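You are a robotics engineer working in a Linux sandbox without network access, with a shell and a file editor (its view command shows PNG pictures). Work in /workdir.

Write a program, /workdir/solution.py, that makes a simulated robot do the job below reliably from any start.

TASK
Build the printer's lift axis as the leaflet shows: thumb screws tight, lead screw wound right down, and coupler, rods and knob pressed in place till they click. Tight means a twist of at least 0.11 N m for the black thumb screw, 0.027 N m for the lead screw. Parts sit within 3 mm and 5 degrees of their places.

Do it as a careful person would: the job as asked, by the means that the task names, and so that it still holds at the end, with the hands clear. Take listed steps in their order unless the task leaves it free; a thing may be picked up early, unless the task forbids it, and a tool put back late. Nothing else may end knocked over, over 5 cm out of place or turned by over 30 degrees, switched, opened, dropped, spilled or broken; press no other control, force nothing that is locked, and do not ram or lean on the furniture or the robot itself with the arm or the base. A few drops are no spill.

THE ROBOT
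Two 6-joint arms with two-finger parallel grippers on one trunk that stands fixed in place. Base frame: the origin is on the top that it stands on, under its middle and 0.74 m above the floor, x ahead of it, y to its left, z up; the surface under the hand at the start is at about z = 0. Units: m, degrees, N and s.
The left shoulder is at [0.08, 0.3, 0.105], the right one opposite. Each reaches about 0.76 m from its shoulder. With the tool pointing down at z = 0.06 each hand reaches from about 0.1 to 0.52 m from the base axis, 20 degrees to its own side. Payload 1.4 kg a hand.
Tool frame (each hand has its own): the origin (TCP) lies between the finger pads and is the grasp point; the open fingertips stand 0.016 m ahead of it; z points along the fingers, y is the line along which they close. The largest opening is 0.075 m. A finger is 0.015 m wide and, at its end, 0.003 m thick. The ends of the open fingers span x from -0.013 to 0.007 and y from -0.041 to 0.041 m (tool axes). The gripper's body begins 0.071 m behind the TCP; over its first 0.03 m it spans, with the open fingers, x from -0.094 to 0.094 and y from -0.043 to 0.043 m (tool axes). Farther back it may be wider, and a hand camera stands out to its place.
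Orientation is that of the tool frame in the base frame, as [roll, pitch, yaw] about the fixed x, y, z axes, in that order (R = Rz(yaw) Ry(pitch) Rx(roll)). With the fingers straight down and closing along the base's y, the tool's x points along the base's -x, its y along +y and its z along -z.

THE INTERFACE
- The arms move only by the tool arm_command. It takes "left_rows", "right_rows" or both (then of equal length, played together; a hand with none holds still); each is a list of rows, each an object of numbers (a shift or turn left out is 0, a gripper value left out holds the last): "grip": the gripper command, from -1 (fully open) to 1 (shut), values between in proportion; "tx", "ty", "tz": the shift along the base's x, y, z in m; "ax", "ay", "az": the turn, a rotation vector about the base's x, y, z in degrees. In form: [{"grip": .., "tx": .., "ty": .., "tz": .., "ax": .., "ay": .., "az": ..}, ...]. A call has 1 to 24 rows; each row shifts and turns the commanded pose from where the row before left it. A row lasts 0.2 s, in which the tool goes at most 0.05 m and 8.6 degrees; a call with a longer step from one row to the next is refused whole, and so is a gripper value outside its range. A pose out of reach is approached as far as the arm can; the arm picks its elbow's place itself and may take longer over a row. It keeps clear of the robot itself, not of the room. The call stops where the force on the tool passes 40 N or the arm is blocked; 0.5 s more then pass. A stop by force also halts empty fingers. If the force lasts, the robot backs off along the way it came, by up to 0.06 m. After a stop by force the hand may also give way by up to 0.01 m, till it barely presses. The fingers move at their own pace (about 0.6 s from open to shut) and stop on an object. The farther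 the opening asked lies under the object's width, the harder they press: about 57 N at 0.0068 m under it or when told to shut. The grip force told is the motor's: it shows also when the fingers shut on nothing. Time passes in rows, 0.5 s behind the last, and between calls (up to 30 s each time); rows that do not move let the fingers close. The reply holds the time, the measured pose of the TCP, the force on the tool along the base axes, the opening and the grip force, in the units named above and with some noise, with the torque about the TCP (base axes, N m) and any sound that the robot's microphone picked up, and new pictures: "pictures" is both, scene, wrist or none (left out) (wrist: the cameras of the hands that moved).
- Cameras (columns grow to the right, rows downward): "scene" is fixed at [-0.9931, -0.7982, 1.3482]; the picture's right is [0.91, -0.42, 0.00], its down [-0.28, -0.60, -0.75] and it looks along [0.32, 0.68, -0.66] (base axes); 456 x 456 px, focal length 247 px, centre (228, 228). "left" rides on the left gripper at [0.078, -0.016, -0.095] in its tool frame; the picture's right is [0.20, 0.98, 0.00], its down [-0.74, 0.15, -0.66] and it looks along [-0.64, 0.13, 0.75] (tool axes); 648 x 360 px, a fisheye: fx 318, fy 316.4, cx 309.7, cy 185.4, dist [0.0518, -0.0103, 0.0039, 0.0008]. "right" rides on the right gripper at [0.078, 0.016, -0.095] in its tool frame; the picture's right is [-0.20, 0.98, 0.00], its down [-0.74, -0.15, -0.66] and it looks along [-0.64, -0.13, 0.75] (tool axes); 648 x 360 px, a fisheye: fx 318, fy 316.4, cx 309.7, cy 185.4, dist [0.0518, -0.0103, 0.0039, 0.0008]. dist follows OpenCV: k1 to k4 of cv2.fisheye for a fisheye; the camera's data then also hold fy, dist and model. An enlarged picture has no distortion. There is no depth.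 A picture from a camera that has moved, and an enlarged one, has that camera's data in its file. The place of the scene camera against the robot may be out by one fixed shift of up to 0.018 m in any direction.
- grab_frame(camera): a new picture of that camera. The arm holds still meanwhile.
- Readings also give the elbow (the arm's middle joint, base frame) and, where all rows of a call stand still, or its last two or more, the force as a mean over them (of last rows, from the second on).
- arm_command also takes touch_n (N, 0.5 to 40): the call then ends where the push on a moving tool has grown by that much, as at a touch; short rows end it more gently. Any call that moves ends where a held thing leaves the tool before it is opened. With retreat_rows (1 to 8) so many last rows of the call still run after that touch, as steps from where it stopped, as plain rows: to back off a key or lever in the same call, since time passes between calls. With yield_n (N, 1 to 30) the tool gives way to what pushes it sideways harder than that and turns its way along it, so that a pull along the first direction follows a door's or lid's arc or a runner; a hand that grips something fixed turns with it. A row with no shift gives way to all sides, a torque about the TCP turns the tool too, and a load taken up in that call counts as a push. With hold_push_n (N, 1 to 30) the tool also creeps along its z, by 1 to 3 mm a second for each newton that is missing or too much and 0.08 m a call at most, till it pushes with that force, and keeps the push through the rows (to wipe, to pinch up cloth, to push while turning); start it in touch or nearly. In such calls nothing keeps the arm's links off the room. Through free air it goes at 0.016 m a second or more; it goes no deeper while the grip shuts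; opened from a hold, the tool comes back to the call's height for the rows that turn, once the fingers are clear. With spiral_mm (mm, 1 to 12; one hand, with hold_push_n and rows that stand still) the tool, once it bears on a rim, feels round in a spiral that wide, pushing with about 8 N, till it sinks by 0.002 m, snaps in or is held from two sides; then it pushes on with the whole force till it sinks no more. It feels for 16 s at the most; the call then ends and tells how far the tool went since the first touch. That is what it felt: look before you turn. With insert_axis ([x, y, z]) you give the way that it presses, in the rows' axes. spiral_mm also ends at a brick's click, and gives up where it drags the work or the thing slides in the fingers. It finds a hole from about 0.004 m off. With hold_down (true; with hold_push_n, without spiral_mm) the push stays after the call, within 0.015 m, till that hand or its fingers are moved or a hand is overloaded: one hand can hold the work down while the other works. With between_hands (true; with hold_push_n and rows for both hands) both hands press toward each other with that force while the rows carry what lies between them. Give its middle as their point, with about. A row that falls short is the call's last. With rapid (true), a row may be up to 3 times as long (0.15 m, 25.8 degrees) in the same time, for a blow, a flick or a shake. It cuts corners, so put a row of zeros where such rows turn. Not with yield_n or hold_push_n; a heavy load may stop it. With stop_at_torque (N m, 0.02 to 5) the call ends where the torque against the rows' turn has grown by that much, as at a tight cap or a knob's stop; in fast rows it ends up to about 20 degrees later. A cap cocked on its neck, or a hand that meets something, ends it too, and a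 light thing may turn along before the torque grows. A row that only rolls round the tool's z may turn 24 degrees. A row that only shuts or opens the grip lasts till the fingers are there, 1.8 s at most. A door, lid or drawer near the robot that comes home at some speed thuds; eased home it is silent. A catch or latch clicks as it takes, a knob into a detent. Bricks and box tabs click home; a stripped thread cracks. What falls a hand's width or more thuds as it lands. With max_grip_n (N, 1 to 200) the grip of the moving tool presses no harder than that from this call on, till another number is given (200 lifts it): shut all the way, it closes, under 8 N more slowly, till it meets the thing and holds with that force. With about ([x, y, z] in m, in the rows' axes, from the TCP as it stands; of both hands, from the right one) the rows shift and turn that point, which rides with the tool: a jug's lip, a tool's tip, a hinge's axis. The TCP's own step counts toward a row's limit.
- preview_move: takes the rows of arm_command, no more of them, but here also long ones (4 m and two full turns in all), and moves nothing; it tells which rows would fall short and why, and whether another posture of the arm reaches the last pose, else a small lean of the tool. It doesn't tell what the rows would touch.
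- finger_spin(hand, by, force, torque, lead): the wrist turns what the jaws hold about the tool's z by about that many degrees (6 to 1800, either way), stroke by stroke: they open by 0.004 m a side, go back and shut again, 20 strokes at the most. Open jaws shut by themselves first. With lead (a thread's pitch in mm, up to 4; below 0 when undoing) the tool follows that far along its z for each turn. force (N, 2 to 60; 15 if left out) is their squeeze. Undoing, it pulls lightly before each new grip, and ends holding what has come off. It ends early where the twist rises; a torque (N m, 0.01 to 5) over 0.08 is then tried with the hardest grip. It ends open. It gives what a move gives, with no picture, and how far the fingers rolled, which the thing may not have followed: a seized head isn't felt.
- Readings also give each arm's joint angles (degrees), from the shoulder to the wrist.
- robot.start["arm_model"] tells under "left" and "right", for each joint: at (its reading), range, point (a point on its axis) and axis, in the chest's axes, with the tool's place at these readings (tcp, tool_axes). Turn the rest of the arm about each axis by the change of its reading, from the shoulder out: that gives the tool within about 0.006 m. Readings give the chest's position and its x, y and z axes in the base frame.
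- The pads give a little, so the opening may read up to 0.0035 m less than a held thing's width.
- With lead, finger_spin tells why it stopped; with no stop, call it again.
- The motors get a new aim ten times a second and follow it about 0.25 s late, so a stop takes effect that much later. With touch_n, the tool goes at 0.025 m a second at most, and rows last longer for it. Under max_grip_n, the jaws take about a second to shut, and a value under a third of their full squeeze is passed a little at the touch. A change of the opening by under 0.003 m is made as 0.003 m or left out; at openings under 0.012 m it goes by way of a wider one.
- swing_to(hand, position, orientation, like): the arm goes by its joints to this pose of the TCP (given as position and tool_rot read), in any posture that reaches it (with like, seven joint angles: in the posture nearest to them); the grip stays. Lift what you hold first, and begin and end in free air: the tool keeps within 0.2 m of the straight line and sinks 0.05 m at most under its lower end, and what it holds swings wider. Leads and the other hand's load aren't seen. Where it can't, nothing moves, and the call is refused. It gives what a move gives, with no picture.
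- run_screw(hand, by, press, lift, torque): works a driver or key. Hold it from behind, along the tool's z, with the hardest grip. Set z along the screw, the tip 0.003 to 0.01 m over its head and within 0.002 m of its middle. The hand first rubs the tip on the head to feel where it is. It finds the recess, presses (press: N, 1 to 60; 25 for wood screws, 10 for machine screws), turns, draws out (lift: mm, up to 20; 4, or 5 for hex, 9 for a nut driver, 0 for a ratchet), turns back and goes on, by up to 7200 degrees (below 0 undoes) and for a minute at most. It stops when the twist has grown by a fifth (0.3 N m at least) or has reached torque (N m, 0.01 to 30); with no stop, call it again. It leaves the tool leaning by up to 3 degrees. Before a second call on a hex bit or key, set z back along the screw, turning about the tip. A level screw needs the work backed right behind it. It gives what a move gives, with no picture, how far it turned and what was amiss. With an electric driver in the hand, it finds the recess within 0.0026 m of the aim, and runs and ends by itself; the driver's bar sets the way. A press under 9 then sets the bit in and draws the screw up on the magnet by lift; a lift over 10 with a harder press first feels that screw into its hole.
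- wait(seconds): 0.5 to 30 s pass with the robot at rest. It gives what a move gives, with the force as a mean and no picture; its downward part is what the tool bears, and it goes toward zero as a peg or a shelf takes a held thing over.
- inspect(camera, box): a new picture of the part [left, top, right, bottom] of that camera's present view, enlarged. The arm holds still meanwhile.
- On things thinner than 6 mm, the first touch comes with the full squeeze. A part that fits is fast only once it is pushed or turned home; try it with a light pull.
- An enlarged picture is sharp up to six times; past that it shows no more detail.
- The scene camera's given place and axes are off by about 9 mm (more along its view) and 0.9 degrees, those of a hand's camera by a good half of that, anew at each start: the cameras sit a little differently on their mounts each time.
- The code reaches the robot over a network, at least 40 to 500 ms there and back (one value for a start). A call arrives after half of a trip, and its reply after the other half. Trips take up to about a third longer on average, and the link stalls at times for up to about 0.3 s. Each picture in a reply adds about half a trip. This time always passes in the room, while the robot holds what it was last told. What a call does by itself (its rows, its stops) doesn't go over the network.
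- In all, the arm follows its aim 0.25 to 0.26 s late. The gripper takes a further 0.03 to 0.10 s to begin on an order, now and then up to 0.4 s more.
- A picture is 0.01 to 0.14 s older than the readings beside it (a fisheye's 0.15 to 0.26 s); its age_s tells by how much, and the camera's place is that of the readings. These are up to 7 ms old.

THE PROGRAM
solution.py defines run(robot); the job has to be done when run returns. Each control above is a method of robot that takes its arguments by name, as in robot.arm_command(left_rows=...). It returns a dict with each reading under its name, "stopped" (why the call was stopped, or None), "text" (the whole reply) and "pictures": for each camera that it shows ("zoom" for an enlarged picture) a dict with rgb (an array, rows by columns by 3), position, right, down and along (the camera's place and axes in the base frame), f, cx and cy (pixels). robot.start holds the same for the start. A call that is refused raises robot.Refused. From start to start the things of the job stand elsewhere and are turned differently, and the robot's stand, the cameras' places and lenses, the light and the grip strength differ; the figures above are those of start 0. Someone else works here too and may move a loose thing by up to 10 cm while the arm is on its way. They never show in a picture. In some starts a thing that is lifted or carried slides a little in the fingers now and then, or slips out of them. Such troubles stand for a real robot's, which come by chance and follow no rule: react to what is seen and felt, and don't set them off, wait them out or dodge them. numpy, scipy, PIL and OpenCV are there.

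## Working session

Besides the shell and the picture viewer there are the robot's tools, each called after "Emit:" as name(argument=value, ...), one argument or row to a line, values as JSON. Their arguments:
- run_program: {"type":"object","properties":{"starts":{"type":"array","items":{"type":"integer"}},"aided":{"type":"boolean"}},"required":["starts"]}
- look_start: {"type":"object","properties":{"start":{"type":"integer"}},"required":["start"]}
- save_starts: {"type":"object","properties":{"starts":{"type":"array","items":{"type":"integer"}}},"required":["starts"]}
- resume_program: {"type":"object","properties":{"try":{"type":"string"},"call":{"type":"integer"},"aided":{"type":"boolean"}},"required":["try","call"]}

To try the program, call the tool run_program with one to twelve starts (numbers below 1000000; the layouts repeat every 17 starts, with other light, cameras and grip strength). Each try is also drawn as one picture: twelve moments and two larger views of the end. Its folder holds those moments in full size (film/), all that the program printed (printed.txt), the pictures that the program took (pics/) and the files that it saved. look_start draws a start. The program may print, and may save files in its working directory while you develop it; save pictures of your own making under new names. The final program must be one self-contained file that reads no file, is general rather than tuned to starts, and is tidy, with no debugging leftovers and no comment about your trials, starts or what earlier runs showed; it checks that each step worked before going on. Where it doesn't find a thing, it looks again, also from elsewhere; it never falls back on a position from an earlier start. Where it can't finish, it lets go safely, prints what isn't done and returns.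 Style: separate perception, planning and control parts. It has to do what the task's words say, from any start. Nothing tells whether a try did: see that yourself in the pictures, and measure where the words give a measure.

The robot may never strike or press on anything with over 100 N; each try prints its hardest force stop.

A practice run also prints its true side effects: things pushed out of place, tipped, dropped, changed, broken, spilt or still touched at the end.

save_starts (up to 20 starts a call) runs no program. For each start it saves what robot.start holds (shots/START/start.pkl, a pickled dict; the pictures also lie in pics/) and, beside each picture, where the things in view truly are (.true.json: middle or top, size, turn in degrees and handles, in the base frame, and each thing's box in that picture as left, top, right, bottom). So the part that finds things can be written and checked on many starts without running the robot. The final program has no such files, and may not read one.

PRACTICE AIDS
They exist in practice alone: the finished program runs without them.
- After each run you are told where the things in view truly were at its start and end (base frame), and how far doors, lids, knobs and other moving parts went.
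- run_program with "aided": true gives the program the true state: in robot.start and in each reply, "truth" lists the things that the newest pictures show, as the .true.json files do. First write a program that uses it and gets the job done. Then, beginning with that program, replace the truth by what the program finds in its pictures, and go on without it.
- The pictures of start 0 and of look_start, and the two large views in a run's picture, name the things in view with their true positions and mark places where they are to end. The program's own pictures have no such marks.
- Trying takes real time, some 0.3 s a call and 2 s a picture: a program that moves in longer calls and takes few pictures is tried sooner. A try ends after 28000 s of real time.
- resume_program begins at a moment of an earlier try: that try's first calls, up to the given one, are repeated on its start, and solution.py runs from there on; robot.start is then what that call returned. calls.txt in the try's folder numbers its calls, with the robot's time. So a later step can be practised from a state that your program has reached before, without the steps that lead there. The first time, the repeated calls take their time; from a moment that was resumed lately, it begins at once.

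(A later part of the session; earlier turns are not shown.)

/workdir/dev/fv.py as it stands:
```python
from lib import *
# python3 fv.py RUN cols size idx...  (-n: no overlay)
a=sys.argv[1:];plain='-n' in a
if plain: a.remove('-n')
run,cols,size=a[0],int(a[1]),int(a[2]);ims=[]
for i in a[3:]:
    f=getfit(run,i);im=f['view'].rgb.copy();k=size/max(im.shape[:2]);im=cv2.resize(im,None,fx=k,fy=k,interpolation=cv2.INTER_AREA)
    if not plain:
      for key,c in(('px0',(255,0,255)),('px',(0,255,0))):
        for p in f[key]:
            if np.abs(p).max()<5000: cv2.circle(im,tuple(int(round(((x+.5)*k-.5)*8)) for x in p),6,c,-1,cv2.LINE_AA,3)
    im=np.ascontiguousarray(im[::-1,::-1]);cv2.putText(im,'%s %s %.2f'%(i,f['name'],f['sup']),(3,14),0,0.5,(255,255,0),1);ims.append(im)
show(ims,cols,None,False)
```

```bash
cd /workdir/runs; awk -F'[][ ]' '$2>=925 && $2<1130' 070_start143/log.txt | grep -vE "^\[[0-9 ]+\] (move|glide|follow)" | cut -c1-190 | head -120
```

```text
[925 1510] fit#224 left carriage sup 0.84 n 183 surprise 2.0  [ 0.1 -0.4 -0.4  0.1 -0.1  0.1]
[926 1510] fit#225 left lead screw sup 0.71 n 60 surprise 2.7  [ 3.5 -0.4 -0.7  0.1 -0.1  0. ]
[927 1510] fit#226 right lead screw sup 0.98 n 48 surprise 1.4  [-1.  -0.5 -0.3 -0.1  0.3  0. ]
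[928 1510] thread rise=0.7 level=0.0159 below=0.0303 above=0.0091
[934 1518] enter name=lead screw attempt=0 push=0.0 past=1.5727 F=[0.1 0.  2.8]
[936 1519] fit#227 left foot sup 0.71 n 274 surprise 0.8  [ 0.6 -0.   0.1  0.   0.  -0. ]
[937 1519] fit#228 right carriage sup 0.89 n 192 surprise 1.9  [-0.8 -0.1 -0.1 -0.2  0.1 -0. ]
[938 1519] fit#229 left carriage sup 0.84 n 173 surprise 2.3  [ 0.3  0.5 -0.1  0.1 -0.1 -0. ]
[939 1519] fit#230 left lead screw sup 0.51 n 59 surprise 1.1 BAD [-0.4 -0.   0.7 -0.  -0.   0. ]
[940 1519] fit#231 right lead screw sup 0.98 n 48 surprise 0.3  [-0.4  0.  -0.   0.   0.3 -0. ]
[942 1519] fit#232 left lead screw sup 0.72 n 60 surprise 0.1  [-0. -0. -0.  0.  0. -0.]
[942 1519] fit#233 right lead screw sup 0.84 n 45 surprise 1.3  [-0.7 -0.4 -0.2 -0.3  0.6  0. ]
[942 1519] fit#234 left lead screw sup 0.74 n 60 surprise 0.1  [-0.1 -0.  -0.   0.   0.1 -0. ]
[942 1519] fit#235 right lead screw sup 0.87 n 45 surprise 2.0  [-1.5 -0.8 -0.5 -0.3  0.6 -0.1]
[942 1519] fit#236 left lead screw sup 0.83 n 36 surprise 1.2  [-0.6 -0.   2.1 -0.  -0.1 -0. ]
[942 1519] fit#237 right lead screw sup 0.78 n 46 surprise 2.7  [ 0.2  0.1  0.2 -0.3  0.7 -0.1]
[942 1519] fit#238 right lead screw sup 1.00 n 47 surprise 0.7  [-0.4  0.1 -0.   0.1  0.5 -0. ]
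[942 1519] fit#239 left lead screw sup 0.68 n 63 surprise 2.8  [-0.   0.1 -1.8 -0.2 -1.5  0.1]
[942 1519] fit#240 right lead screw sup 0.95 n 47 surprise 0.8  [ 0.2  0.  -0.   0.1  0.2 -0. ]
[942 1519] fit#241 left lead screw sup 0.49 n 59 surprise 1.3  [ 1.9 -0.3  0.  -0.3 -1.6  0. ]
[942 1519] fit#242 right lead screw sup 0.97 n 47 surprise 0.8  [-0.1  0.  -0.   0.1  0.4 -0. ]
[942 1519] fit#243 left lead screw sup 0.42 n 59 surprise 1.1  [ 1.7 -0.3  1.3 -0.2 -0.9  0. ]
[942 1519] held name=lead screw merits=[0.6  0.69 0.64 0.63 0.68 0.57 0.58] changes=[[0, 0, 0, 0, 0, 0], [3, -1, 1, 0, 0, 0], [3, -1, 1, 0, 0, 0], [-5, 1, 13, 0, 0, 0], [3, -1, -4, 0, 0, 0],
[943 1519] thread rise=-2.5 level=0.0163 below=0.0335 above=0.0095
[946 1527] enter name=lead screw attempt=1 push=0.0 past=0.1639 F=[-0.2 -0.1  5.8]
[947 1529] enter name=lead screw attempt=1 push=4.0 past=0.0263 F=[-0.6 -1.  10. ]
[952 1534] enter name=lead screw attempt=2 push=0.0 past=0.0696 F=[-0.3  1.2  5.7]
[953 1536] enter name=lead screw attempt=2 push=4.0 past=0.0362 F=[-0.3 -1.9 10.6]
[957 1542] enter name=lead screw attempt=3 push=0.0 past=0.1955 F=[0.2 0.1 6.2]
[958 1544] enter name=lead screw attempt=3 push=4.0 past=0.1436 F=[-0.2 -1.   8.7]
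[964 1550] SETTLE [[0.5, -0.5, 2.8], [0.7, 0.5, 0.5], [-0.6, -1.2, -1.3], [0.9, 1.0, 1.5], [-0.3, 0.3, -1.0]] dq [-0.02  0.21  0.04 -0.05 -0.07  0.16] q [ 59. -15. 100.  76.  -5.  -8.] F [0.
[965 1552] enter name=lead screw attempt=4 push=0.0 past=0.0225 F=[ 1.7 -0.6  5.2]
[966 1554] enter name=lead screw attempt=4 push=4.0 past=0.0452 F=[-1.  -0.2 10.6]
[970 1560] enter name=lead screw attempt=5 push=0.0 past=0.3034 F=[ 0.3 -0.3  4.7]
[971 1562] enter name=lead screw attempt=5 push=4.0 past=0.0687 F=[-2.  -0.6  9.5]
[977 1569] enter name=lead screw attempt=6 push=0.0 past=0.2039 F=[ 0.6 -0.2  5.5]
[978 1571] enter name=lead screw attempt=6 push=4.0 past=0.1358 F=[-1.5 -0.2 11. ]
[984 1578] enter name=lead screw attempt=7 push=0.0 past=0.3404 F=[0.5 0.  5.2]
[985 1580] enter name=lead screw attempt=7 push=4.0 past=0.1071 F=[-1.1 -0.2 10.6]
[989 1586] enter name=lead screw attempt=8 push=0.0 past=0.334 F=[0.9 0.1 6.7]
[990 1588] enter name=lead screw attempt=8 push=4.0 past=0.1186 F=[-1.4 -1.9 11.5]
[995 1594] enter name=lead screw attempt=9 push=0.0 past=-0.0258 F=[-0.1  0.6  5.9]
[996 1596] enter name=lead screw attempt=9 push=4.0 past=0.1705 F=[-0.5  0.1  8.8]
[997 1598] MISHAP Setback the lead screw does not go in ['fit', 'put', 'lower', 'enter']
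[1002 1603] fit#244 left lead screw sup 0.47 n 60 surprise 2.3 BAD [ 2.6 -1.1  0.  -0.1 -0.8  0. ]
[1003 1603] fit#245 right lead screw sup 1.00 n 45 surprise 0.6  [-0.3  0.1  0.   0.1 -0.  -0. ]
[1005 1603] fit#246 left lead screw sup 0.72 n 58 surprise 0.1  [-0.1 -0.   0.1 -0.   0.  -0. ]
[1005 1603] fit#247 right lead screw sup 0.97 n 39 surprise 1.8  [ 1.4  0.6  0.6  0.5 -0.9 -0. ]
[1005 1603] fit#248 left lead screw sup 0.70 n 54 surprise 0.3  [-0.6 -0.2 -0.3 -0.   0.5  0. ]
[1005 1603] fit#249 right lead screw sup 1.00 n 36 surprise 2.5  [ 2.1  0.8  0.8  0.6 -1.3 -0. ]
[1005 1603] fit#250 left lead screw sup 0.70 n 58 surprise 0.1  [-0.2 -0.1 -0.   0.   0.2 -0. ]
[1005 1603] fit#251 right lead screw sup 1.00 n 39 surprise 0.5  [-0.2 -0.2 -0.1 -0.   0.  -0. ]
[1005 1603] fit#252 right lead screw sup 1.00 n 49 surprise 0.7  [-0.3  0.1 -0.   0.1  0.6  0. ]
[1005 1603] fit#253 left lead screw sup 0.50 n 62 surprise 2.1  [-1.7 -0.1  0.2  0.3  2.   0.1]
[1005 1603] fit#254 right lead screw sup 0.99 n 53 surprise 0.7  [-0.4  0.1 -0.2  0.1  0.6 -0. ]
[1005 1603] fit#255 left lead screw sup 0.34 n 47 surprise 1.7  [-1.6  0.8  0.5  0.1  0.1 -0. ]
[1005 1603] fit#256 right lead screw sup 0.95 n 56 surprise 0.7  [ 0.6 -0.  -0.1  0.1 -0.1 -0. ]
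[1005 1603] fit#257 left lead screw sup 0.38 n 47 surprise 1.0  [-0.2  0.5  0.1 -0.  -0.3 -0. ]
[1005 1603] held name=lead screw merits=[0.62 0.64 0.66 0.64 0.6  0.56 0.55] changes=[[0, 0, 0, 0, 0, 0], [3, -1, 6, 0, 1, 0], [3, -1, 11, 0, 1, 0], [3, -1, 6, 0, 1, -1], [-1, 0, -4, 0, 0, -
[1006 1603] thread rise=-16.6 level=0.0189 below=0.0474 above=nan
[1006 1603] review name=lead screw pinch=[-0.0102  0.0022  0.0725] tilt=20.9637 at=[ 0.1762 -0.085   0.1353] hole=None
[1008 1606] thread rise=-16.6 level=0.0184 below=0.0463 above=nan
[1010 1610] fit#258 left foot sup 0.77 n 222 surprise 1.7  [-1.4  0.2  0.6 -0.   0.2  0.2]
[1011 1610] fit#259 right carriage sup 0.82 n 194 surprise 2.0  [ 0.4 -1.1  0.1 -0.4 -0.   0.2]
[1012 1610] fit#260 left carriage sup 0.88 n 184 surprise 2.2  [-0.1 -0.6  0.1 -0.  -0.  -0. ]
[1013 1610] fit#261 left lead screw sup 0.38 n 56 surprise 2.1 BAD [-0.8  0.2 -1.5  0.  -0.5  0. ]
[1014 1610] fit#262 right lead screw sup 0.94 n 36 surprise 1.0  [ 0.4  0.3  0.   0.1 -0.3  0. ]
[1016 1610] fit#263 left lead screw sup 0.76 n 29 surprise 1.7  [ 0.1  0.  -3.6  0.  -0.1  0. ]
[1016 1610] fit#264 right lead screw sup 0.41 n 42 surprise 1.4  [ 0.1  0.5  0.1  0.1 -0.  -0.1]
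[1016 1610] fit#265 left lead screw sup 0.64 n 59 surprise 0.6  [-0.5  0.  -0.2  0.   0.9  0. ]
[1016 1610] fit#266 right lead screw sup 0.57 n 37 surprise 1.8  [ 0.3  0.6 -0.5  0.4 -0.2  0.1]
[1016 1610] fit#267 left lead screw sup 0.42 n 43 surprise 0.1  [ 0.1  0.   0.1  0.  -0.1  0. ]
[1016 1610] fit#268 right lead screw sup 0.69 n 40 surprise 0.4  [ 0.1 -0.1 -0.  -0.   0.  -0. ]
[1016 1610] fit#269 right lead screw sup 0.89 n 35 surprise 0.5  [-0.8  0.1 -0.2  0.1  0.8  0. ]
[1016 1610] fit#270 left lead screw sup 0.25 n 59 surprise 1.7 BAD [-0.1  0.   1.5 -0.1 -1.1  0.1]
[1016 1610] fit#271 right lead screw sup 0.83 n 36 surprise 1.7  [-3.7  0.1 -0.2  0.2  1.3 -0. ]
[1016 1610] fit#272 left lead screw sup 0.26 n 57 surprise 2.6 BAD [ 0.9 -0.2 -0.6  0.1  1.4 -0.1]
[1016 1610] fit#273 right lead screw sup 0.78 n 37 surprise 0.6  [-1.3  0.2 -0.2  0.1  0.7  0. ]
[1016 1610] fit#274 left lead screw sup 0.41 n 56 surprise 1.3  [ 1.2 -0.2 -0.5 -0.2 -1.5  0. ]
[1016 1610] held name=lead screw merits=[0.29 0.41 0.46 0.42 0.34 0.29 0.43] changes=[[0, 0, 0, 0, 0, 0], [-9, 0, 1, 0, -1, 0], [12, 1, 7, 0, -1, 0], [-1, 0, -2, 0, -2, 1], [5, 0, -2, 0, 0, 
[1017 1610] thread rise=-31.6 level=0.0546 below=0.1385 above=nan
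[1018 1614] MISHAP Setback the lead screw has slid in the fingers ['fit', 'put', 'lower', 'enter', 'look']
[1024 1620] fit#275 left lead screw sup 0.36 n 66 surprise 1.5 BAD [ 0.3 -0.3  1.4 -0.1 -0.9 -0. ]
[1025 1620] fit#276 right lead screw sup 0.55 n 38 surprise 0.4  [ 0.1  0.1 -0.   0.1 -0.1 -0. ]
[1027 1620] fit#277 left lead screw sup 0.54 n 46 surprise 2.6  [-4.2  0.  -0.9  0.   0.6 -0.1]
[1027 1620] fit#278 right lead screw sup 0.91 n 35 surprise 0.8  [-0.1 -0.  -0.   0.2  0.  -0.1]
[1027 1620] fit#279 left lead screw sup 0.64 n 37 surprise 2.6  [-4.1 -0.   0.1 -0.   0.5 -0.1]
[1027 1620] fit#280 right lead screw sup 0.82 n 40 surprise 3.4  [-0.3 -0.9  1.  -0.1 -0.  -0.3]
[1027 1620] fit#281 left lead screw sup 0.60 n 45 surprise 2.6  [-4.1 -0.1  0.6 -0.   0.5 -0.1]
[1027 1620] fit#282 right lead screw sup 0.92 n 37 surprise 2.2  [-0.8 -0.5  0.1 -0.1  0.2 -0.2]
[1027 1620] fit#283 right lead screw sup 0.87 n 38 surprise 1.2  [-0.1  0.1  0.1  0.3 -0.4 -0.1]
[1027 1620] fit#284 left lead screw sup 0.70 n 37 surprise 2.3  [ 0.7  0.   0.1 -0.1 -1.9  0.1]
[1027 1620] fit#285 right lead screw sup 0.86 n 35 surprise 0.4  [-0.   0.   0.1  0.1 -0.  -0.1]
[1027 1620] fit#286 left lead screw sup 0.64 n 66 surprise 2.2  [ 1.9 -0.3 -1.2 -0.3 -2.5  0.1]
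[1027 1620] fit#287 right lead screw sup 0.81 n 36 surprise 0.6  [ 0.5 -0.  -0.4  0.1 -0.5 -0. ]
[1027 1620] fit#288 left lead screw sup 0.59 n 32 surprise 1.4  [-1.  -0.1  0.1 -0.   0.  -0.1]
[1027 1620] held name=lead screw merits=[0.37 0.57 0.56 0.66 0.6  0.57 0.57] changes=[[0, 0, 0, 0, 0, 0], [-7, -1, -6, 0, 1, 0], [-7, -1, 1, 0, 1, 0], [-7, -1, -5, 0, 1, -2], [-8, -1, -2, 0,
[1028 1620] thread rise=-25.4 level=0.0434 below=0.1219 above=nan
[1028 1620] review name=lead screw pinch=[-0.0159  0.0017  0.0705] tilt=21.2996 at=[ 0.1786 -0.0843  0.1314] hole=None
[1031 1626] thread rise=-25.4 level=0.0438 below=0.1232 above=nan
[1034 1632] fit#289 left foot sup 0.87 n 281 surprise 1.6  [ 1.1  0.6  0.2  0.2 -0.   0. ]
[1035 1632] fit#290 right foot sup 0.94 n 54 surprise 0.8  [ 0.3  0.   0.1 -0.  -0.  -0.1]
[1036 1632] fit#291 right carriage sup 0.87 n 153 surprise 1.3  [-0.5  0.1 -0.1  0.   0.1 -0.1]
[1037 1632] fit#292 left carriage sup 0.81 n 192 surprise 1.8  [ 0.   0.3 -0.2  0.1 -0.1 -0.1]
[1038 1632] fit#293 left lead screw sup 0.42 n 60 surprise 1.5 BAD [ 1.3  0.1 -0.8  0.  -0.7 -0. ]
[1039 1632] fit#294 right lead screw sup 0.80 n 40 surprise 2.0  [-1.8 -0.1 -0.1  0.1  0.6 -0.1]
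[1041 1632] fit#295 left lead screw sup 0.59 n 54 surprise 0.1  [ 0.  -0.  -0.1 -0.  -0.  -0. ]
[1041 1632] fit#296 right lead screw sup 0.91 n 34 surprise 1.1  [-0.6  0.2 -0.3  0.2  0.3  0. ]
[1041 1632] fit#297 left lead screw sup 0.59 n 54 surprise 0.1  [-0.  -0.  -0.1 -0.  -0.  -0. ]
[1041 1632] fit#298 right lead screw sup 0.91 n 34 surprise 1.0  [-0.5  0.2 -0.3  0.2  0.2  0. ]
[1041 1632] fit#299 left lead screw sup 0.58 n 55 surprise 0.0  [ 0. -0.  0. -0. -0. -0.]
[1041 1632] fit#300 right lead screw sup 0.61 n 38 surprise 2.2  [-0.6  0.6 -0.4  0.1  0.2  0.2]
[1041 1632] fit#301 right lead screw sup 0.91 n 54 surprise 0.7  [-0.5  0.1  0.7  0.1 -0.2 -0. ]
[1041 1632] fit#302 left lead screw sup 0.23 n 61 surprise 1.1 BAD [ 1.3 -0.1 -1.3 -0.1 -1.   0.1]
[1041 1632] fit#303 right lead screw sup 0.91 n 42 surprise 1.1  [-1.3  0.3 -0.7  0.2  0.4 -0.1]
[1041 1632] fit#304 left lead screw sup 0.25 n 57 surprise 0.9 BAD [-0.4 -0.   0.4  0.  -0.4  0. ]
[1041 1632] fit#305 right lead screw sup 1.00 n 37 surprise 1.2  [-2.   0.3 -0.2  0.2  1.   0. ]
[1041 1632] fit#306 left lead screw sup 0.50 n 58 surprise 2.1  [ 2.4 -0.2  1.6 -0.2 -0.7 -0. ]
[1041 1632] held name=lead screw merits=[0.53 0.56 0.55 0.5  0.46 0.45 0.54] changes=[[-2, 0, 0, 0, 1, 0], [-2, 0, 3, 0, 0, 0], [-2, 0, 3, 0, -1, 0], [-1, -1, 3, 0, -1, 0], [-11, 1, -18, 1, 
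[1042 1632] thread rise=-23.1 level=0.0145 below=0.0547 above=nan
```

```bash
cd /workdir/dev; python3 fv.py 070_start143 3 520 225 226 230 244 245 261; awk -F'[][ ]' '$2>=890 && $2<930' ../runs/070_start143/log.txt | cut -c1-220 | head -40
```

```text
[895 1475] enter name=bushing 2 attempt=0 push=0.0 past=3.2394 F=[-0.1  1.3  0.3]
[896 1476] stage lag=2.4295 lat=[-0.2 -0.2] F=[-0.2  0.   1.1]
[897 1477] stage lag=3.5054 lat=[ 0.2 -0.2] F=[0.3 0.2 2.1]
[898 1478] stage lag=3.8258 lat=[-0.1  0.4] F=[0.8 0.4 1.2]
[899 1480] stage lag=0.4085 lat=[-0.1  0. ] F=[ 0.2 -1.1  0.4]
[900 1481] stage lag=1.2237 lat=[-0.2  0.2] F=[1.9 0.  2.1]
[901 1482] stage lag=1.9568 lat=[-0.1 -0.2] F=[1.2 1.  1.6]
[902 1484] lowered name=bushing 2 height=14.4746 floor=15.0 F=[0.6 0.5 0.9] lat=[-0.2 -0.2]
[905 1486] fit#218 right bushing 2 sup 0.77 n 121 surprise 1.3  [ 0.7  0.2 -0.4  1.   0.   0. ]
[906 1486] fit#219 left bushing 2 sup 0.81 n 124 surprise 3.2  [-0.6 -0.5  0.7 -1.  -1.  -0.1]
[906 1486] check name=bushing 2 seen=True off=[-0.1402 -0.3594  0.243 ] angle=0.9794
[906 1486] STEP seat the bushings cpu 109 rss 509 foot [0.176, -0.091] -68 | bushing 1 [0, 0, 0]/0 | bushing 2 [-1, 0, 0]/0
[906 1486] STEP fit the lead screw cpu 109 rss 509 foot [0.176, -0.091] -68 | bushing 1 [0, 0, 0]/0 | bushing 2 [-1, 0, 0]/0
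[906 1486] move name=lead screw hand=right cost=1.2845 tilt=20.0 pinch=[0.    0.    0.085] relay=False
[911 1494] fit#220 right lead screw sup 0.99 n 94 surprise 1.5  [ 0.6  0.2  0.3  0.8 -0.8 -0. ]
[913 1495] fit#221 right lead screw sup 0.96 n 94 surprise 1.4  [-0.2  0.  -0.7  0.4  0.6 -0. ]
[917 1500] gripped name=lead screw w=0.0066 miss=[-0.5 -0.1 -0.3]
[920 1504] thread rise=1.5 level=0.0215 below=0.0745 above=0.0092
[923 1510] fit#222 left foot sup 0.69 n 269 surprise 1.6  [-0.5  0.2 -0.4 -0.1  0.1  0.5]
[924 1510] fit#223 right carriage sup 0.88 n 192 surprise 1.5  [ 0.   0.3  0.1 -0.3  0.1 -0.2]
[925 1510] fit#224 left carriage sup 0.84 n 183 surprise 2.0  [ 0.1 -0.4 -0.4  0.1 -0.1  0.1]
[926 1510] fit#225 left lead screw sup 0.71 n 60 surprise 2.7  [ 3.5 -0.4 -0.7  0.1 -0.1  0. ]
[927 1510] fit#226 right lead screw sup 0.98 n 48 surprise 1.4  [-1.  -0.5 -0.3 -0.1  0.3  0. ]
[928 1510] thread rise=0.7 level=0.0159 below=0.0303 above=0.0091
```

View /tmp/a.png

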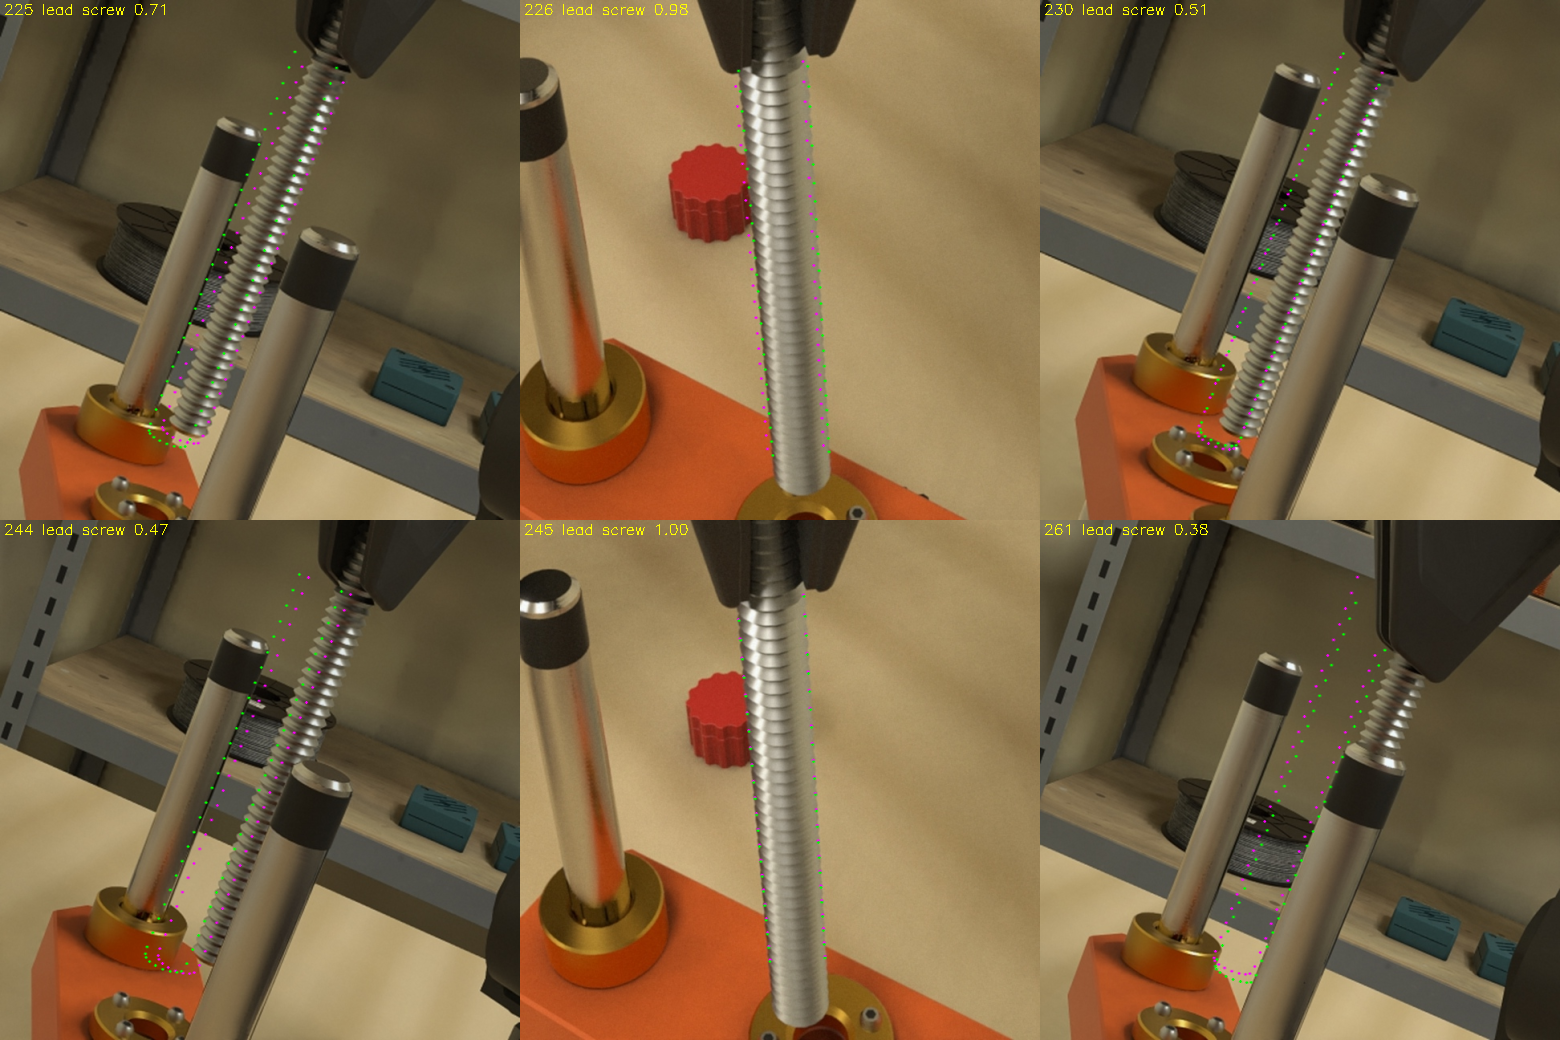

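```bash
cd /workdir/dev; cat src/g_tgrasp.py
```

```text
class Hold:
    """A way to pinch a part: its width there, the heights and sideways places of the pinch (best first),
    how much wider the fingers open to take it and the way they leave it by, in the tool's axes; all in mm.

    The pads may be skewed against the part's axis (by 90 degrees they pinch it endwise) and turned about it,
    and those on a round part that lies may slant against the level."""

    TILTS = np.array([0, 10, 20, 26, 32, 38, 44, 50, 55, 60, 70, 80, 90, 105, 120, 135, 142, 150, 165])

    def __init__(self, width, heights, places=(0,), spare=13, way_out=(0, 0, -45), skews=(0,), turns=(0,), slants=(0,)):
        self.width, self.heights, self.places = width * MM, np.array(heights) * MM, np.array(places) * MM
        self.spare, self.way_out, self.slants = spare * MM, np.array(way_out) * MM, slants
        options = list(itertools.product(enumerate(self.heights), self.places, skews, turns,
                                         np.union1d(self.TILTS, -self.TILTS), np.array([0, 2, 3.5, 5]) * MM))
        self.tools = np.array([shift(place, 0, height) @ turn(Z, turned) @ turn(X, skew_) @ turn(Y, -tilt) @ DOWN
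                               @ shift(*-PINCH - depth * Z) for (_, height), place, skew_, turned, tilt, depth in options])
        self.costs = np.array([0.25 * rank + 40 * abs(place) + abs(skew_ - skews[0]) / 60 + 300 * depth
                               for (rank, _), place, skew_, *_, depth in options])
        self.shallow = np.array([depth > 0 for *_, depth in options])

    def narrow(self):
        return Hold(self.width / MM, self.heights / MM, self.places / MM, 6, self.way_out / MM, slants=SLANTS)

    def backed(self, poses, share=1.0):
        return poses @ shift(*share * self.way_out)

    def grasps(self, name, pose=np.eye(4)):
        """Tool poses in a part's frame that come at it from above, and their costs; a fallen part may be pinched less deep."""
        steep = ((pose @ spins_of(name, pose))[:, 2, :3] @ self.tools[:, :3, 2].T).min(0) < -np.cos(np.radians(48))
        chosen = steep & (~self.shallow | (lean_of(pose) > 45))
        return self.tools[chosen], self.costs[chosen]


SIDEWAYS, SLANTS = (-30, 0, -10), (0, 14, -14, 26, -26)
HOLDS = {
    'foot': Hold(54, (21,), (36, -36, 42, -42)),
    'motor': Hold(42, (30, 32.5)),
    'strap': Hold(34, (8.6, 9.4, 10.4), (0, 18, -18)),
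    'screw': Hold(17, (27,)),
    'coupler': Hold(19, (15, 18)),
    'rod': Hold(10, (108, 116, 100, 125, 135), way_out=SIDEWAYS),
    'sleeve': Hold(20, (48, 54, 40, 30, 20, 12)),
    'carriage': Hold(34, (9.2, 10), (0, 22, -22, 40, -40)),
    'bushing': Hold(21, (20.5,)),
    'lead screw': Hold(8, (85, 95, 105, 75, 65), way_out=SIDEWAYS),
    'top block': Hold(34, (9.5, 11), (0, 22, -22)),
    'knob': Hold(26, (9.5, 11)),
}
SHANK_HOLD = Hold(4.8, (8, 5), (0, 2, -2), 11, skews=(0, 18, -18), slants=SLANTS)
SHAFT_HOLD = Hold(5, (53,), spare=15, turns=range(0, 90, 10))
WEIGHTS = {'foot': 2.0, 'motor': 2.7, 'rod': 1.0, 'carriage': 0.5, 'lead screw': 0.5, 'top block': 0.5}
SLIDES = [shift(*PINCH - 0.003 * Z) @ turn(Y, angle) @ shift(*-PINCH) for angle in (5, -5)]
SPARE_TO_LEAVE, HOVER = 0.008, 0.016
# The least gap to other things and the least degrees to a joint's limit: as a rule, and where nothing else serves.
MARGINS = ((0.0008, 1.5), (-0.001, 0.0), (-0.002, -1.5))


def hold_of(name):
    return HOLDS[kind_of(name)]


def holds_for(name, pose):
    """The usual hold of a part, then those for one that lies close to something."""
    length = bounds(shape_of(name))[1][2] / MM
    holds = [hold_of(name), hold_of(name).narrow()]
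    if 75 < lean_of(pose) < 105 and length < 62:
        holds.append(Hold(length, (length / 2,), spare=9, skews=(90,)))
    if is_long(name) and is_lying(pose):
        holds.append(Hold(hold_of(name).width / MM, length * np.array([0.5, 0.65, 0.35, 0.8, 0.2]), spare=8, slants=SLANTS))
    elif kind_of(name) == 'screw' and lean_of(pose) > 75:
        holds.append(SHANK_HOLD)
    elif is_upside_down(name, pose):
        holds.insert(0, Hold(2 * shape_of(name)[0].circle[2] / MM, (6, 4)))
    return holds + [SHAFT_HOLD] * (name == 'motor' and lean_of(pose) < 20)


def squared(grasp):
    """A skewed grasp as it is once the closing pads have turned the part square to them."""
    skew_, pinch = np.degrees(np.arcsin(np.clip(grasp[2, 1], -1, 1))), shift(*apply(grasp, PINCH))
    return pinch @ turn(np.cross(Z, grasp[:3, 1]), skew_) @ inverse(pinch) @ grasp if 1 < abs(skew_) < 45 else grasp


def spins_of(name, pose, slants=(0,)):
    """The turns about its axis under which a part at this pose looks the same and can be pinched level or at these slants."""
    count, firsts = symmetry_of(name) or 24, [0.0]
    if is_lying(pose):
        count, firsts = 2, firsts if symmetry_of(name) else heading(pose[2, :2]) + np.array(slants)
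    return np.array([turn(Z, first + 360 * k / count) for first in firsts for k in range(count)])


class Seat:
    """Where a part is to go and how it gets there; heights are in mm above that place.

    At each entry the part meets something narrow, at its rest it stops by its own weight, and it may
    be let go by as much as its fall above that. The guides are the parts that it is fitted to."""

    def __init__(self, pose, entries=(), guides=(), rest=0, fall=0, push=0, thread=None, parent='foot'):
        self.pose, self.parent, self.guides, self.push, self.thread = pose, parent, guides, push, thread
        self.entries, self.rest, self.fall = np.array(entries) * MM, rest * MM, fall * MM
        self.top = max(self.entries, default=0.0)

    def falls(self):
        return [fall for fall in np.array([0, 5, 10, 16, 24, 34, 46]) * MM if fall <= self.fall]


class Thread:
    """A thread's pitch in mm, how it is held and squeezed (N) for winding, and the twist (N m) that ends a stroke.

    The fingers follow the sinking screw over its last so many mm."""

    def __init__(self, pitch, hold, squeeze, twist=None, follow=0):
        self.pitch, self.hold, self.squeeze, self.twist, self.follow = pitch * MM, hold, squeeze, twist, follow * MM


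class Move:
    """A planned way to take a part: by which hand, under which spin of the part, and where it will be left."""

    def __init__(self, cost, hand, hold, grasp, spin, seat):
        self.cost, self.hand, self.hold, self.grasp, self.spin, self.seat = cost, hand, hold, grasp, spin, seat


def cheapest(moves):
    return min((move for move in moves if move and move.cost < np.inf), key=lambda move: move.cost, default=None)


def station_costs(full, bare, hold, poses, rises, push, least_gap, least_slack):
    """For tool poses at which a part is taken or left: how poor each is; inf where it can't be done.

    The open hand must be able to back off, the hand with the part to stand so much higher, and the
    motors to aim far enough for the push. With a rise of 0 the part is known to fit into the hand."""
    stops = [(full, hold.backed(poses, share)) for share in (0, 0.33, 1) if share or 0 not in rises]
    stops += [(bare, moved(poses, rise * Z)) for rise in rises]
    cost = (np.degrees(np.arccos(np.clip(-poses[:, 2, 2], -1, 1))) / 32) ** 2
    alive = np.flatnonzero(np.all([full.slack(full.belief.solve(full.hand, stop)) > least_slack for _, stop in stops], 0))
    if push and len(alive):
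        q = full.belief.solve(full.hand, poses[alive])
        ahead = yielding(full.hand, q, push)
        cost[alive] += 0.4 * np.maximum(0, 2 - full.slack(q + ahead)) + (push / strongest_push(full.hand, q)) ** 2
    for space, stop in stops:
        q, gap = space.postures(stop[alive], least_slack)
        good = gap >= least_gap
        alive, q, gap = alive[good], q[good], gap[good]
        cost[alive] += 0.6 * np.exp(-gap / 0.003) + 0.5 * np.exp(-space.slack(q) / 4) + 0.1 * (q[:, 4] / 40) ** 2 + space.ill_luck(q)
    result = np.full(len(poses), np.inf)
    result[alive] = cost[alive]
    return result


class Planner:
    """Chooses hands, grasps, viewpoints and spots on the table."""

    def __init__(self, link, belief):
        self.link, self.belief, self.clutter, self.margins = link, belief, list(UNSEEN), MARGINS[0]

    def boldly(self, plan, *arguments):
        """Makes a plan with ever smaller margins till there is one; None if there is none."""
        try:
            for self.margins in MARGINS:
                result = plan(*arguments)
                if result is not None:
                    break
            return result
        finally:
            self.margins = MARGINS[0]

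    def blocks(self, without=None):
        return self.clutter + self.belief.blocks(without)

    def body(self, hand, postures=()):
        q = np.vstack([self.belief.true_joints(hand), *postures])
        return body_balls(self.belief, hand, q, self.link.opening(hand))

    def space(self, hand, others_postures=(), opening=None):
        """The room as it is now, and with the other arm also at these postures."""
        held, cargo = self.belief.held_by(hand), None
        if held:
            cargo = part_balls(held)
            cargo[:, :3] = apply(self.belief.local[held], cargo[:, :3])
        return Space(self.belief, hand, self.blocks(held), opening or self.link.opening(hand), cargo,
                     self.body(OTHER[hand], others_postures))

    def stations(self, hand, name, pose, hold, grasps, rises, spare, push=0):
        """For each grasp: the cost of taking or leaving a part at a pose, and the best spin for it."""
        spins, blocks, opening = spins_of(name, pose, hold.slants), self.blocks(name), hold.width + spare
        full = Space(self.belief, hand, blocks + blocks_of(name, pose), opening)
        poses = (pose @ spins @ grasps[:, None]).reshape(-1, 4, 4)
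        cost = station_costs(full, Space(self.belief, hand, blocks, opening), hold, poses, rises, push, *self.margins)
        cost = cost.reshape(-1, len(spins))
        return cost.min(1), spins[cost.argmin(1)]

    def lift_for(self, name):
        """How far a part is raised to be free of what it stands in."""
        if self.belief.parent[name] == 'foot':
            return SEATS[name].top + HOVER - self.misfit(name)[0][2]
        return 0.032 if name in RACKED else 0.02

    def misfit(self, name):
        """How far a part on the foot lies from its seat, and by what angle it is turned from it."""
        T = inverse(SEATS[name].pose) @ self.belief.local[name]
        turned = wrap(yaw_of(T), 360 / symmetry_of(name)) if symmetry_of(name) else 0.0
        return apply(T, middle_of(name)) - middle_of(name), float(np.hypot(lean_of(T), turned))

    def taking(self, hand, name, pose, hold, grasps):
        return self.stations(hand, name, pose, hold, grasps, [self.lift_for(name)], hold.spare)

    def leaving(self, hand, name, seat, hold, grasps):
        """For each grasp: the cost of bringing a part to its seat, its spin there and the height it is let go at."""
        cost, spins = np.full(len(grasps), np.inf), np.tile(np.eye(4), (len(grasps), 1, 1))
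        heights = np.zeros(len(grasps))
        for fall in seat.falls():
            open_ = np.flatnonzero(cost > 90 * fall + 1)
            if len(open_):
                height = (0.0 if seat.push else seat.rest) + fall
                rises = np.linspace(0, seat.top + HOVER - height, 2 + int(seat.top / 0.04))
                pose = moved(self.belief.pose(seat.parent) @ seat.pose, height * Z)
                new, spin = self.stations(hand, name, pose, hold, grasps[open_], rises, SPARE_TO_LEAVE, seat.push / 2)
                better = new + 90 * fall < cost[open_]
                chosen = open_[better]
                cost[chosen], spins[chosen], heights[chosen] = new[better] + 90 * fall, spin[better], height
        return cost, spins, heights

    def delivery(self, hand, name, seat, hold):
        """For a held part: the cost of bringing it to a seat, its spin there and the height it is let go at; or None."""
        (cost,), (spin,), (height,) = self.leaving(hand, name, seat, hold, inverse(self.belief.local[name])[None])
        return (cost, spin, height) if cost < np.inf else None

    def respin(self, name, move):
        """The spin under which a move's grasp takes a part as it lies now, or None."""
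        (cost,), (spin,) = self.taking(move.hand, name, self.belief.pose(name), move.hold, move.grasp[None])
        return spin if cost < np.inf else None

    def jostling(self, name, before, after):
        """How deep a part that turns from one pose to another would swing into its neighbours."""
        balls = part_balls(name)
        then, now = gaps(np.array([apply(pose, balls[:, :3]) for pose in (before, after)]), balls[:, 3], self.blocks(name))
        return max(0.0, (np.minimum(then, 0.002) - now).max())

    def takes(self, name, pose, hold):
        """The ways to take a part from a pose: for each hand that can, the best grasps with their spins and costs."""
        (grasps, costs), found = hold.grasps(name, pose), []
        for hand in HANDS if len(grasps) else ():
            take, spins = self.taking(hand, name, pose, hold, grasps)
            for i in np.flatnonzero(np.isfinite(take) & (np.abs(grasps[:, 2, 1]) > 0.1)):
                take[i] += 1500 * self.jostling(name, pose, pose @ spins[i] @ grasps[i] @ inverse(squared(grasps[i])))
            best = np.argsort(costs + take)[:min(160, np.isfinite(take).sum())]
            if len(best):
                found.append((hand, hold, grasps[best], spins[best], (costs + take)[best]))
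        return found

    def direct(self, name, takes, seat):
        """The best of some ways to take a part by which it comes to a seat in one hand, also if it slides a little; or None."""
        moves = []
        for hand, hold, grasps, spins, costs in takes:
            held = np.array([squared(grasp) for grasp in grasps])
            total = costs + self.leaving(hand, name, seat, hold, held)[0]
            best = np.flatnonzero(total < total.min() + 1.2)
            for slide in SLIDES if seat.parent == 'foot' and len(best) > 1 else ():
                total[best] += 0.6 * np.isinf(self.leaving(hand, name, seat, hold, held[best] @ slide)[0])
            moves.append(Move(total.min(), hand, hold, grasps[total.argmin()], spins[total.argmin()], seat))
        return cheapest(moves)

    def pressing(self, name, seat):
        """The best way to pinch a part that rests on its seat, so as to push it home; or None."""
        hold, moves = hold_of(name), []
        grasps, costs = hold.grasps(name)
        for hand in HANDS:
            cost, spins = self.stations(hand, name, self.belief.pose(name), hold, grasps, [], SPARE_TO_LEAVE, 2 * seat.push)
            best = (cost + costs).argmin()
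            moves.append(Move(cost[best] + costs[best], hand, hold, grasps[best], spins[best], seat))
        return cheapest(moves)

    def free_spots(self, name, reach):
        """A few spots on the table with so much room for a part, near it and in good reach."""
        grid = np.array(list(itertools.product(np.arange(0.1, 0.46, 0.015), np.arange(-0.48, 0.48, 0.015), [0.008])))
        room = np.min([block.distance(grid) for block in self.blocks(name) + TRUNK], 0)
        spare = room - reach
        wishes = [self.belief.pose(name)[:2, 3], (0.28, 0.0), (0.38, 0.0), (0.32, 0.2), (0.32, -0.2), (0.2, 0.1), (0.2, -0.1)]
        cost = cdist(wishes, grid[:, :2]) + 4 * np.maximum(0, 0.035 - spare) + (spare < 0.008)
        return grid[np.unique(cost.argmin(1)), :2]

    def rests(self, name):
        """Steady poses for a part on free spots of the table; one that is upside down is left to tip onto its side."""
        rests = [rest for rest in resting_poses(name)
                 if lean_of(rest) < 120 and abs(rest[2, 1]) < 0.5 and heart_of(name)[2] * rest[2, 2] < 2 * hold_of(name).width]
        if name in BARS and lean_of(self.belief.pose(name)) > 70:
            rests.append(stood_on_end(name))
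        if is_upside_down(name, self.belief.pose(name)):
            rests = [laid_down(name, turn(Y, 108))]
        return self.laid_out(name, rests, reach_of(name))

    def laid_out(self, name, rests, reach):
        return [on_table(*spot, yaw) @ rest for spot, rest in itertools.product(self.free_spots(name, reach), rests)
                for yaw in yaws_of(name, rest, 45 if is_lying(rest) else 30)]

    def relay(self, name, takes):
        """The best move to a spot on the table from which a part can be brought on to its seat, or None."""
        moves = []
        for via in self.rests(name) if takes else ():
            first = self.direct(name, takes, Seat(via, parent='base'))
            if first and 0.5 * first.cost + 2 < min([np.inf] + [move.cost for move in moves]):
                onward = self.direct(name, self.takes(name, via, hold_of(name)), SEATS[name])
                first.cost = 0.5 * first.cost + 2 + (onward.cost if onward else 20 + lean_of(via) / 20)
                moves.append(first)
        return cheapest(moves)

    def holes_for(self, name):
        """A part's hole in the stand, as a list of seats."""
        if name not in RACKED or 'stand' not in self.belief.local:
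            return []
        return [Seat(RACKED[name], [(top_of('stand')[2] - RACKED[name][2, 3]) / MM], fall=5, parent='stand')]

    def hole_under(self, name):
        """The seat in whose hole a held part already stands, or None."""
        for seat in (SEATS[name], *self.holes_for(name)):
            T = inverse(seat.pose) @ self.belief.relative(seat.parent, name)[0]
            depth = seat.top - T[2, 3]
            if 0.003 < depth < seat.top - seat.rest + 0.006 and norm(T[:2, 3]) < 0.001 + 0.25 * depth and lean_of(T) < 8:
                return seat
        return None

    def refuge(self, hand, name, hold):
        """The best place to set a held part down: on the table, in its hole of the stand, or else on end; or None."""
        seats = [Seat(pose, parent='base', fall=16) for pose in self.rests(name)] + self.holes_for(name)
        on_end = [Seat(pose, parent='base') for pose in self.laid_out(name, [stood_on_end(name)], 0.03) if is_long(name) or name in BARS]
        ways = [(self.delivery(hand, name, seat, hold), seat) for seat in seats + on_end]
        options = [(way[0] + 6 * (seat in on_end), seat) for way, seat in ways if way]
        return min(options, key=lambda option: option[0], default=(0, None))[1]

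    def strain(self, foot):
        """The cost of the hardest part to fit with the foot at a pose; round parts can be fitted from any side."""
        before, worst = self.belief.snapshot(), 0.0
        self.belief.local['foot'] = foot
        for name, seat in SEATS.items():
            if symmetry_of(name) and worst < np.inf:
                grasps, costs = hold_of(name).grasps(name)
                worst = max(worst, min((costs + self.leaving(hand, name, seat, hold_of(name), grasps)[0]).min() for hand in HANDS))
            self.belief.put(name, 'foot', seat.pose, spread(1, 1))
        self.belief.go_back(before)
        return worst

    def foot_site(self):
        """A pose a little way off at which the foot serves better than where it stands, or None."""
        foot, balls = self.belief.pose('foot'), part_balls('foot')
        best = (min(self.strain(foot), 99) - 1.5, None)
        ways = [(0, 0)] + [0.03 * np.array([np.cos(a), np.sin(a)]) for a in np.radians(np.arange(0, 360, 60))]
        for way, angle in itertools.product(ways, (0, 22, -22)) if best[0] > 4 else ():
            site = moved(foot, np.r_[way, 0.0]) @ turn(Z, angle)
            if gaps(apply(site, balls[:, :3] * [1, 1, 0]) + 0.01 * Z, 0.0, self.blocks('foot') + TRUNK).min() > 0.0095:
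                best = min(best, (self.strain(site) + 10 * norm(way) + abs(angle) / 100, site), key=lambda option: option[0])
        return best[1]

    def transfer(self, name):
        """The next move that brings a part toward its seat, or None. Clutter mapped right at the part may be the part itself."""
        pose = self.belief.pose(name)
        for radius in (0.0, 0.016, 0.024, 0.034):
            if radius:
                self.clutter[0].carve(apply(pose, heart_of(name)), radius)
            for hold in holds_for(name, pose):
                takes = self.takes(name, pose, hold)
                move = self.direct(name, takes, SEATS[name]) if hold.width == hold_of(name).width else None
                if move is None or move.cost > 9:
                    move = cheapest([move, self.relay(name, takes)])
                if move:
                    return move
        return None

    def handier(self, name):
        """The next move for a part, which first changes names with its twin if that is easier to take."""
        move, twin = self.transfer(name), name.replace('1', '2')
        if twin != name and self.belief.parent[name] == self.belief.parent.get(twin) == 'base' and (not move or move.cost > 6):
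            self.belief.swap(name, twin)
            other = self.transfer(name)
            if other and (not move or other.cost < move.cost - 1):
                return other
            self.belief.swap(name, twin)
        return move

    def removal(self, name):
        """A move that brings a part to the first free spot that serves well, or None."""
        pose, moves = self.belief.pose(name), []
        for hold in holds_for(name, pose):
            takes = self.takes(name, pose, hold)
            for via in self.rests(name) if takes else ():
                moves.append(self.direct(name, takes, Seat(via, parent='base')))
                if moves[-1] and moves[-1].cost < min(costs.min() for *_, costs in takes) + 3.5:
                    break
            if any(moves):
                break
        return cheapest(moves)

    def neighbours(self, name, pose):
        """The loose parts that lie close to a part at some pose, the nearest first."""
        heart = apply(pose, heart_of(name))[None]
        loose = [other for other in SEATS if other != name and self.belief.parent.get(other) == 'base']
        away = {other: min(block.distance(heart)[0] for block in blocks_of(other, self.belief.pose(other))) for other in loose}
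        return [other for other in sorted(loose, key=away.get) if away[other] < reach_of(name) + 0.02]

    def clearing(self, name):
        """A loose part that lies close to another and a move that sets it aside, or None."""
        moves = ((other, self.removal(other)) for other in self.neighbours(name, self.belief.pose(name)))
        return next(((other, move) for other, move in moves if move), None)

    def lookouts(self, hand, target, distances, elevations, others_postures=(), berth=0.022, tried=(), along=None):
        """Postures from which a hand's camera sees a point, best along some line, and how poor each is."""
        space, mount = self.space(hand, others_postures), self.belief.local[camera_of(hand)]
        for rolls, asides in (((-22, 0, 22), (0,)), ((-50, 0, 50), (-32, 32))):
            poses = viewing_poses(mount, target, distances, elevations, rolls, asides)
            q, gap = space.postures(poses, 3)
            if (gap > berth).sum() > 8:
                break
        q, eye = q[gap > berth], (poses[gap > berth] @ mount)[:, :3, 3]
        distance = np.linalg.norm(eye - target, axis=1)
        sight = target + unit(eye - target)[:, None] * np.array([12, 18, 25, 33, 42, 52, 64, 78, 94, 112, 135])[:, None] * MM
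        hidden = (gaps(sight, 0.002, space.blocks) < 0).any(1)
        shaded = (cdist(sight[:, 3:].reshape(-1, 3), space.other[0]) < space.other[1] + 0.012).any(1).reshape(-1, 8).any(1)
        cost = 2.0 * hidden + 3.0 * shaded + 2.5 * (SIDE[hand] * q[:, 0] < -100) + 6 * distance + space.ill_luck(q)
        cost += np.linalg.norm((q - self.belief.true_joints(hand)) * JOINT_SWEEP, axis=1)
        if along is not None:
            aligned = np.abs(unit(eye - target) @ along)
            q, eye, cost = q[aligned > 0.33], eye[aligned > 0.33], (cost + 5 * (1 - aligned))[aligned > 0.33]
        for place in tried:
            cost += 3 * np.exp(-(np.linalg.norm(unit(eye - target) - unit(place - target), axis=1) / 0.5) ** 2)
        return q, cost

    def strokes(self, name, seat):
        """The hand, grasp and tool headings that wind a screw farthest in one stroke, and the heading to come by; or None."""
        hold, best = seat.thread.hold, (0.0, None)
        axis = frame(origin=(self.belief.pose(seat.parent) @ seat.pose)[:3, 3])
        grasps, costs = hold.grasps(name)
        angles = np.arange(0, -360, -10.0)
        poses = axis @ np.array([turn(Z, angle) for angle in angles]) @ grasps[:, None]
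        raised = moved(poses, seat.thread.follow * Z)
        for hand in HANDS:
            space = Space(self.belief, hand, self.blocks(name), hold.width + hold.spare)
            q, gap = space.postures(poses, 4)
            free = (gap > 0.0012) & (space.postures(raised, 4)[1] > 0.0012)
            doors = np.all([space.postures(hold.backed(raised, share), 2)[1] > 0.0012 for share in (0.33, 0.67, 1)], 0)
            onward = free & np.roll(free, -1, 1) & (np.abs(np.roll(q, -1, 1) - q).max(2) < 25)
            for grasp, cost, row, door, postures in zip(grasps, costs, onward, doors, q):
                lengths = [np.r_[np.roll(row, -first), False].argmin() for first in range(len(row))]
                first = int(np.argmax(lengths))
                steps = np.arange(lengths[first] + 1)
                ways_in = steps[np.roll(door, -first)[steps]]
                cost += 5 * space.ill_luck(np.roll(postures, -first, 0)[steps]).max()
                merit = lengths[first] / (1 + 0.1 * cost + (180 - lean_of(grasp)) / 100)
                if lengths[first] > 2 and len(ways_in) and merit > best[0]:
                    headings = angles[first] - 10 * steps
                    best = (merit, (hand, grasp, headings, headings[ways_in[len(ways_in) // 3]]))
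        return best[1]
```

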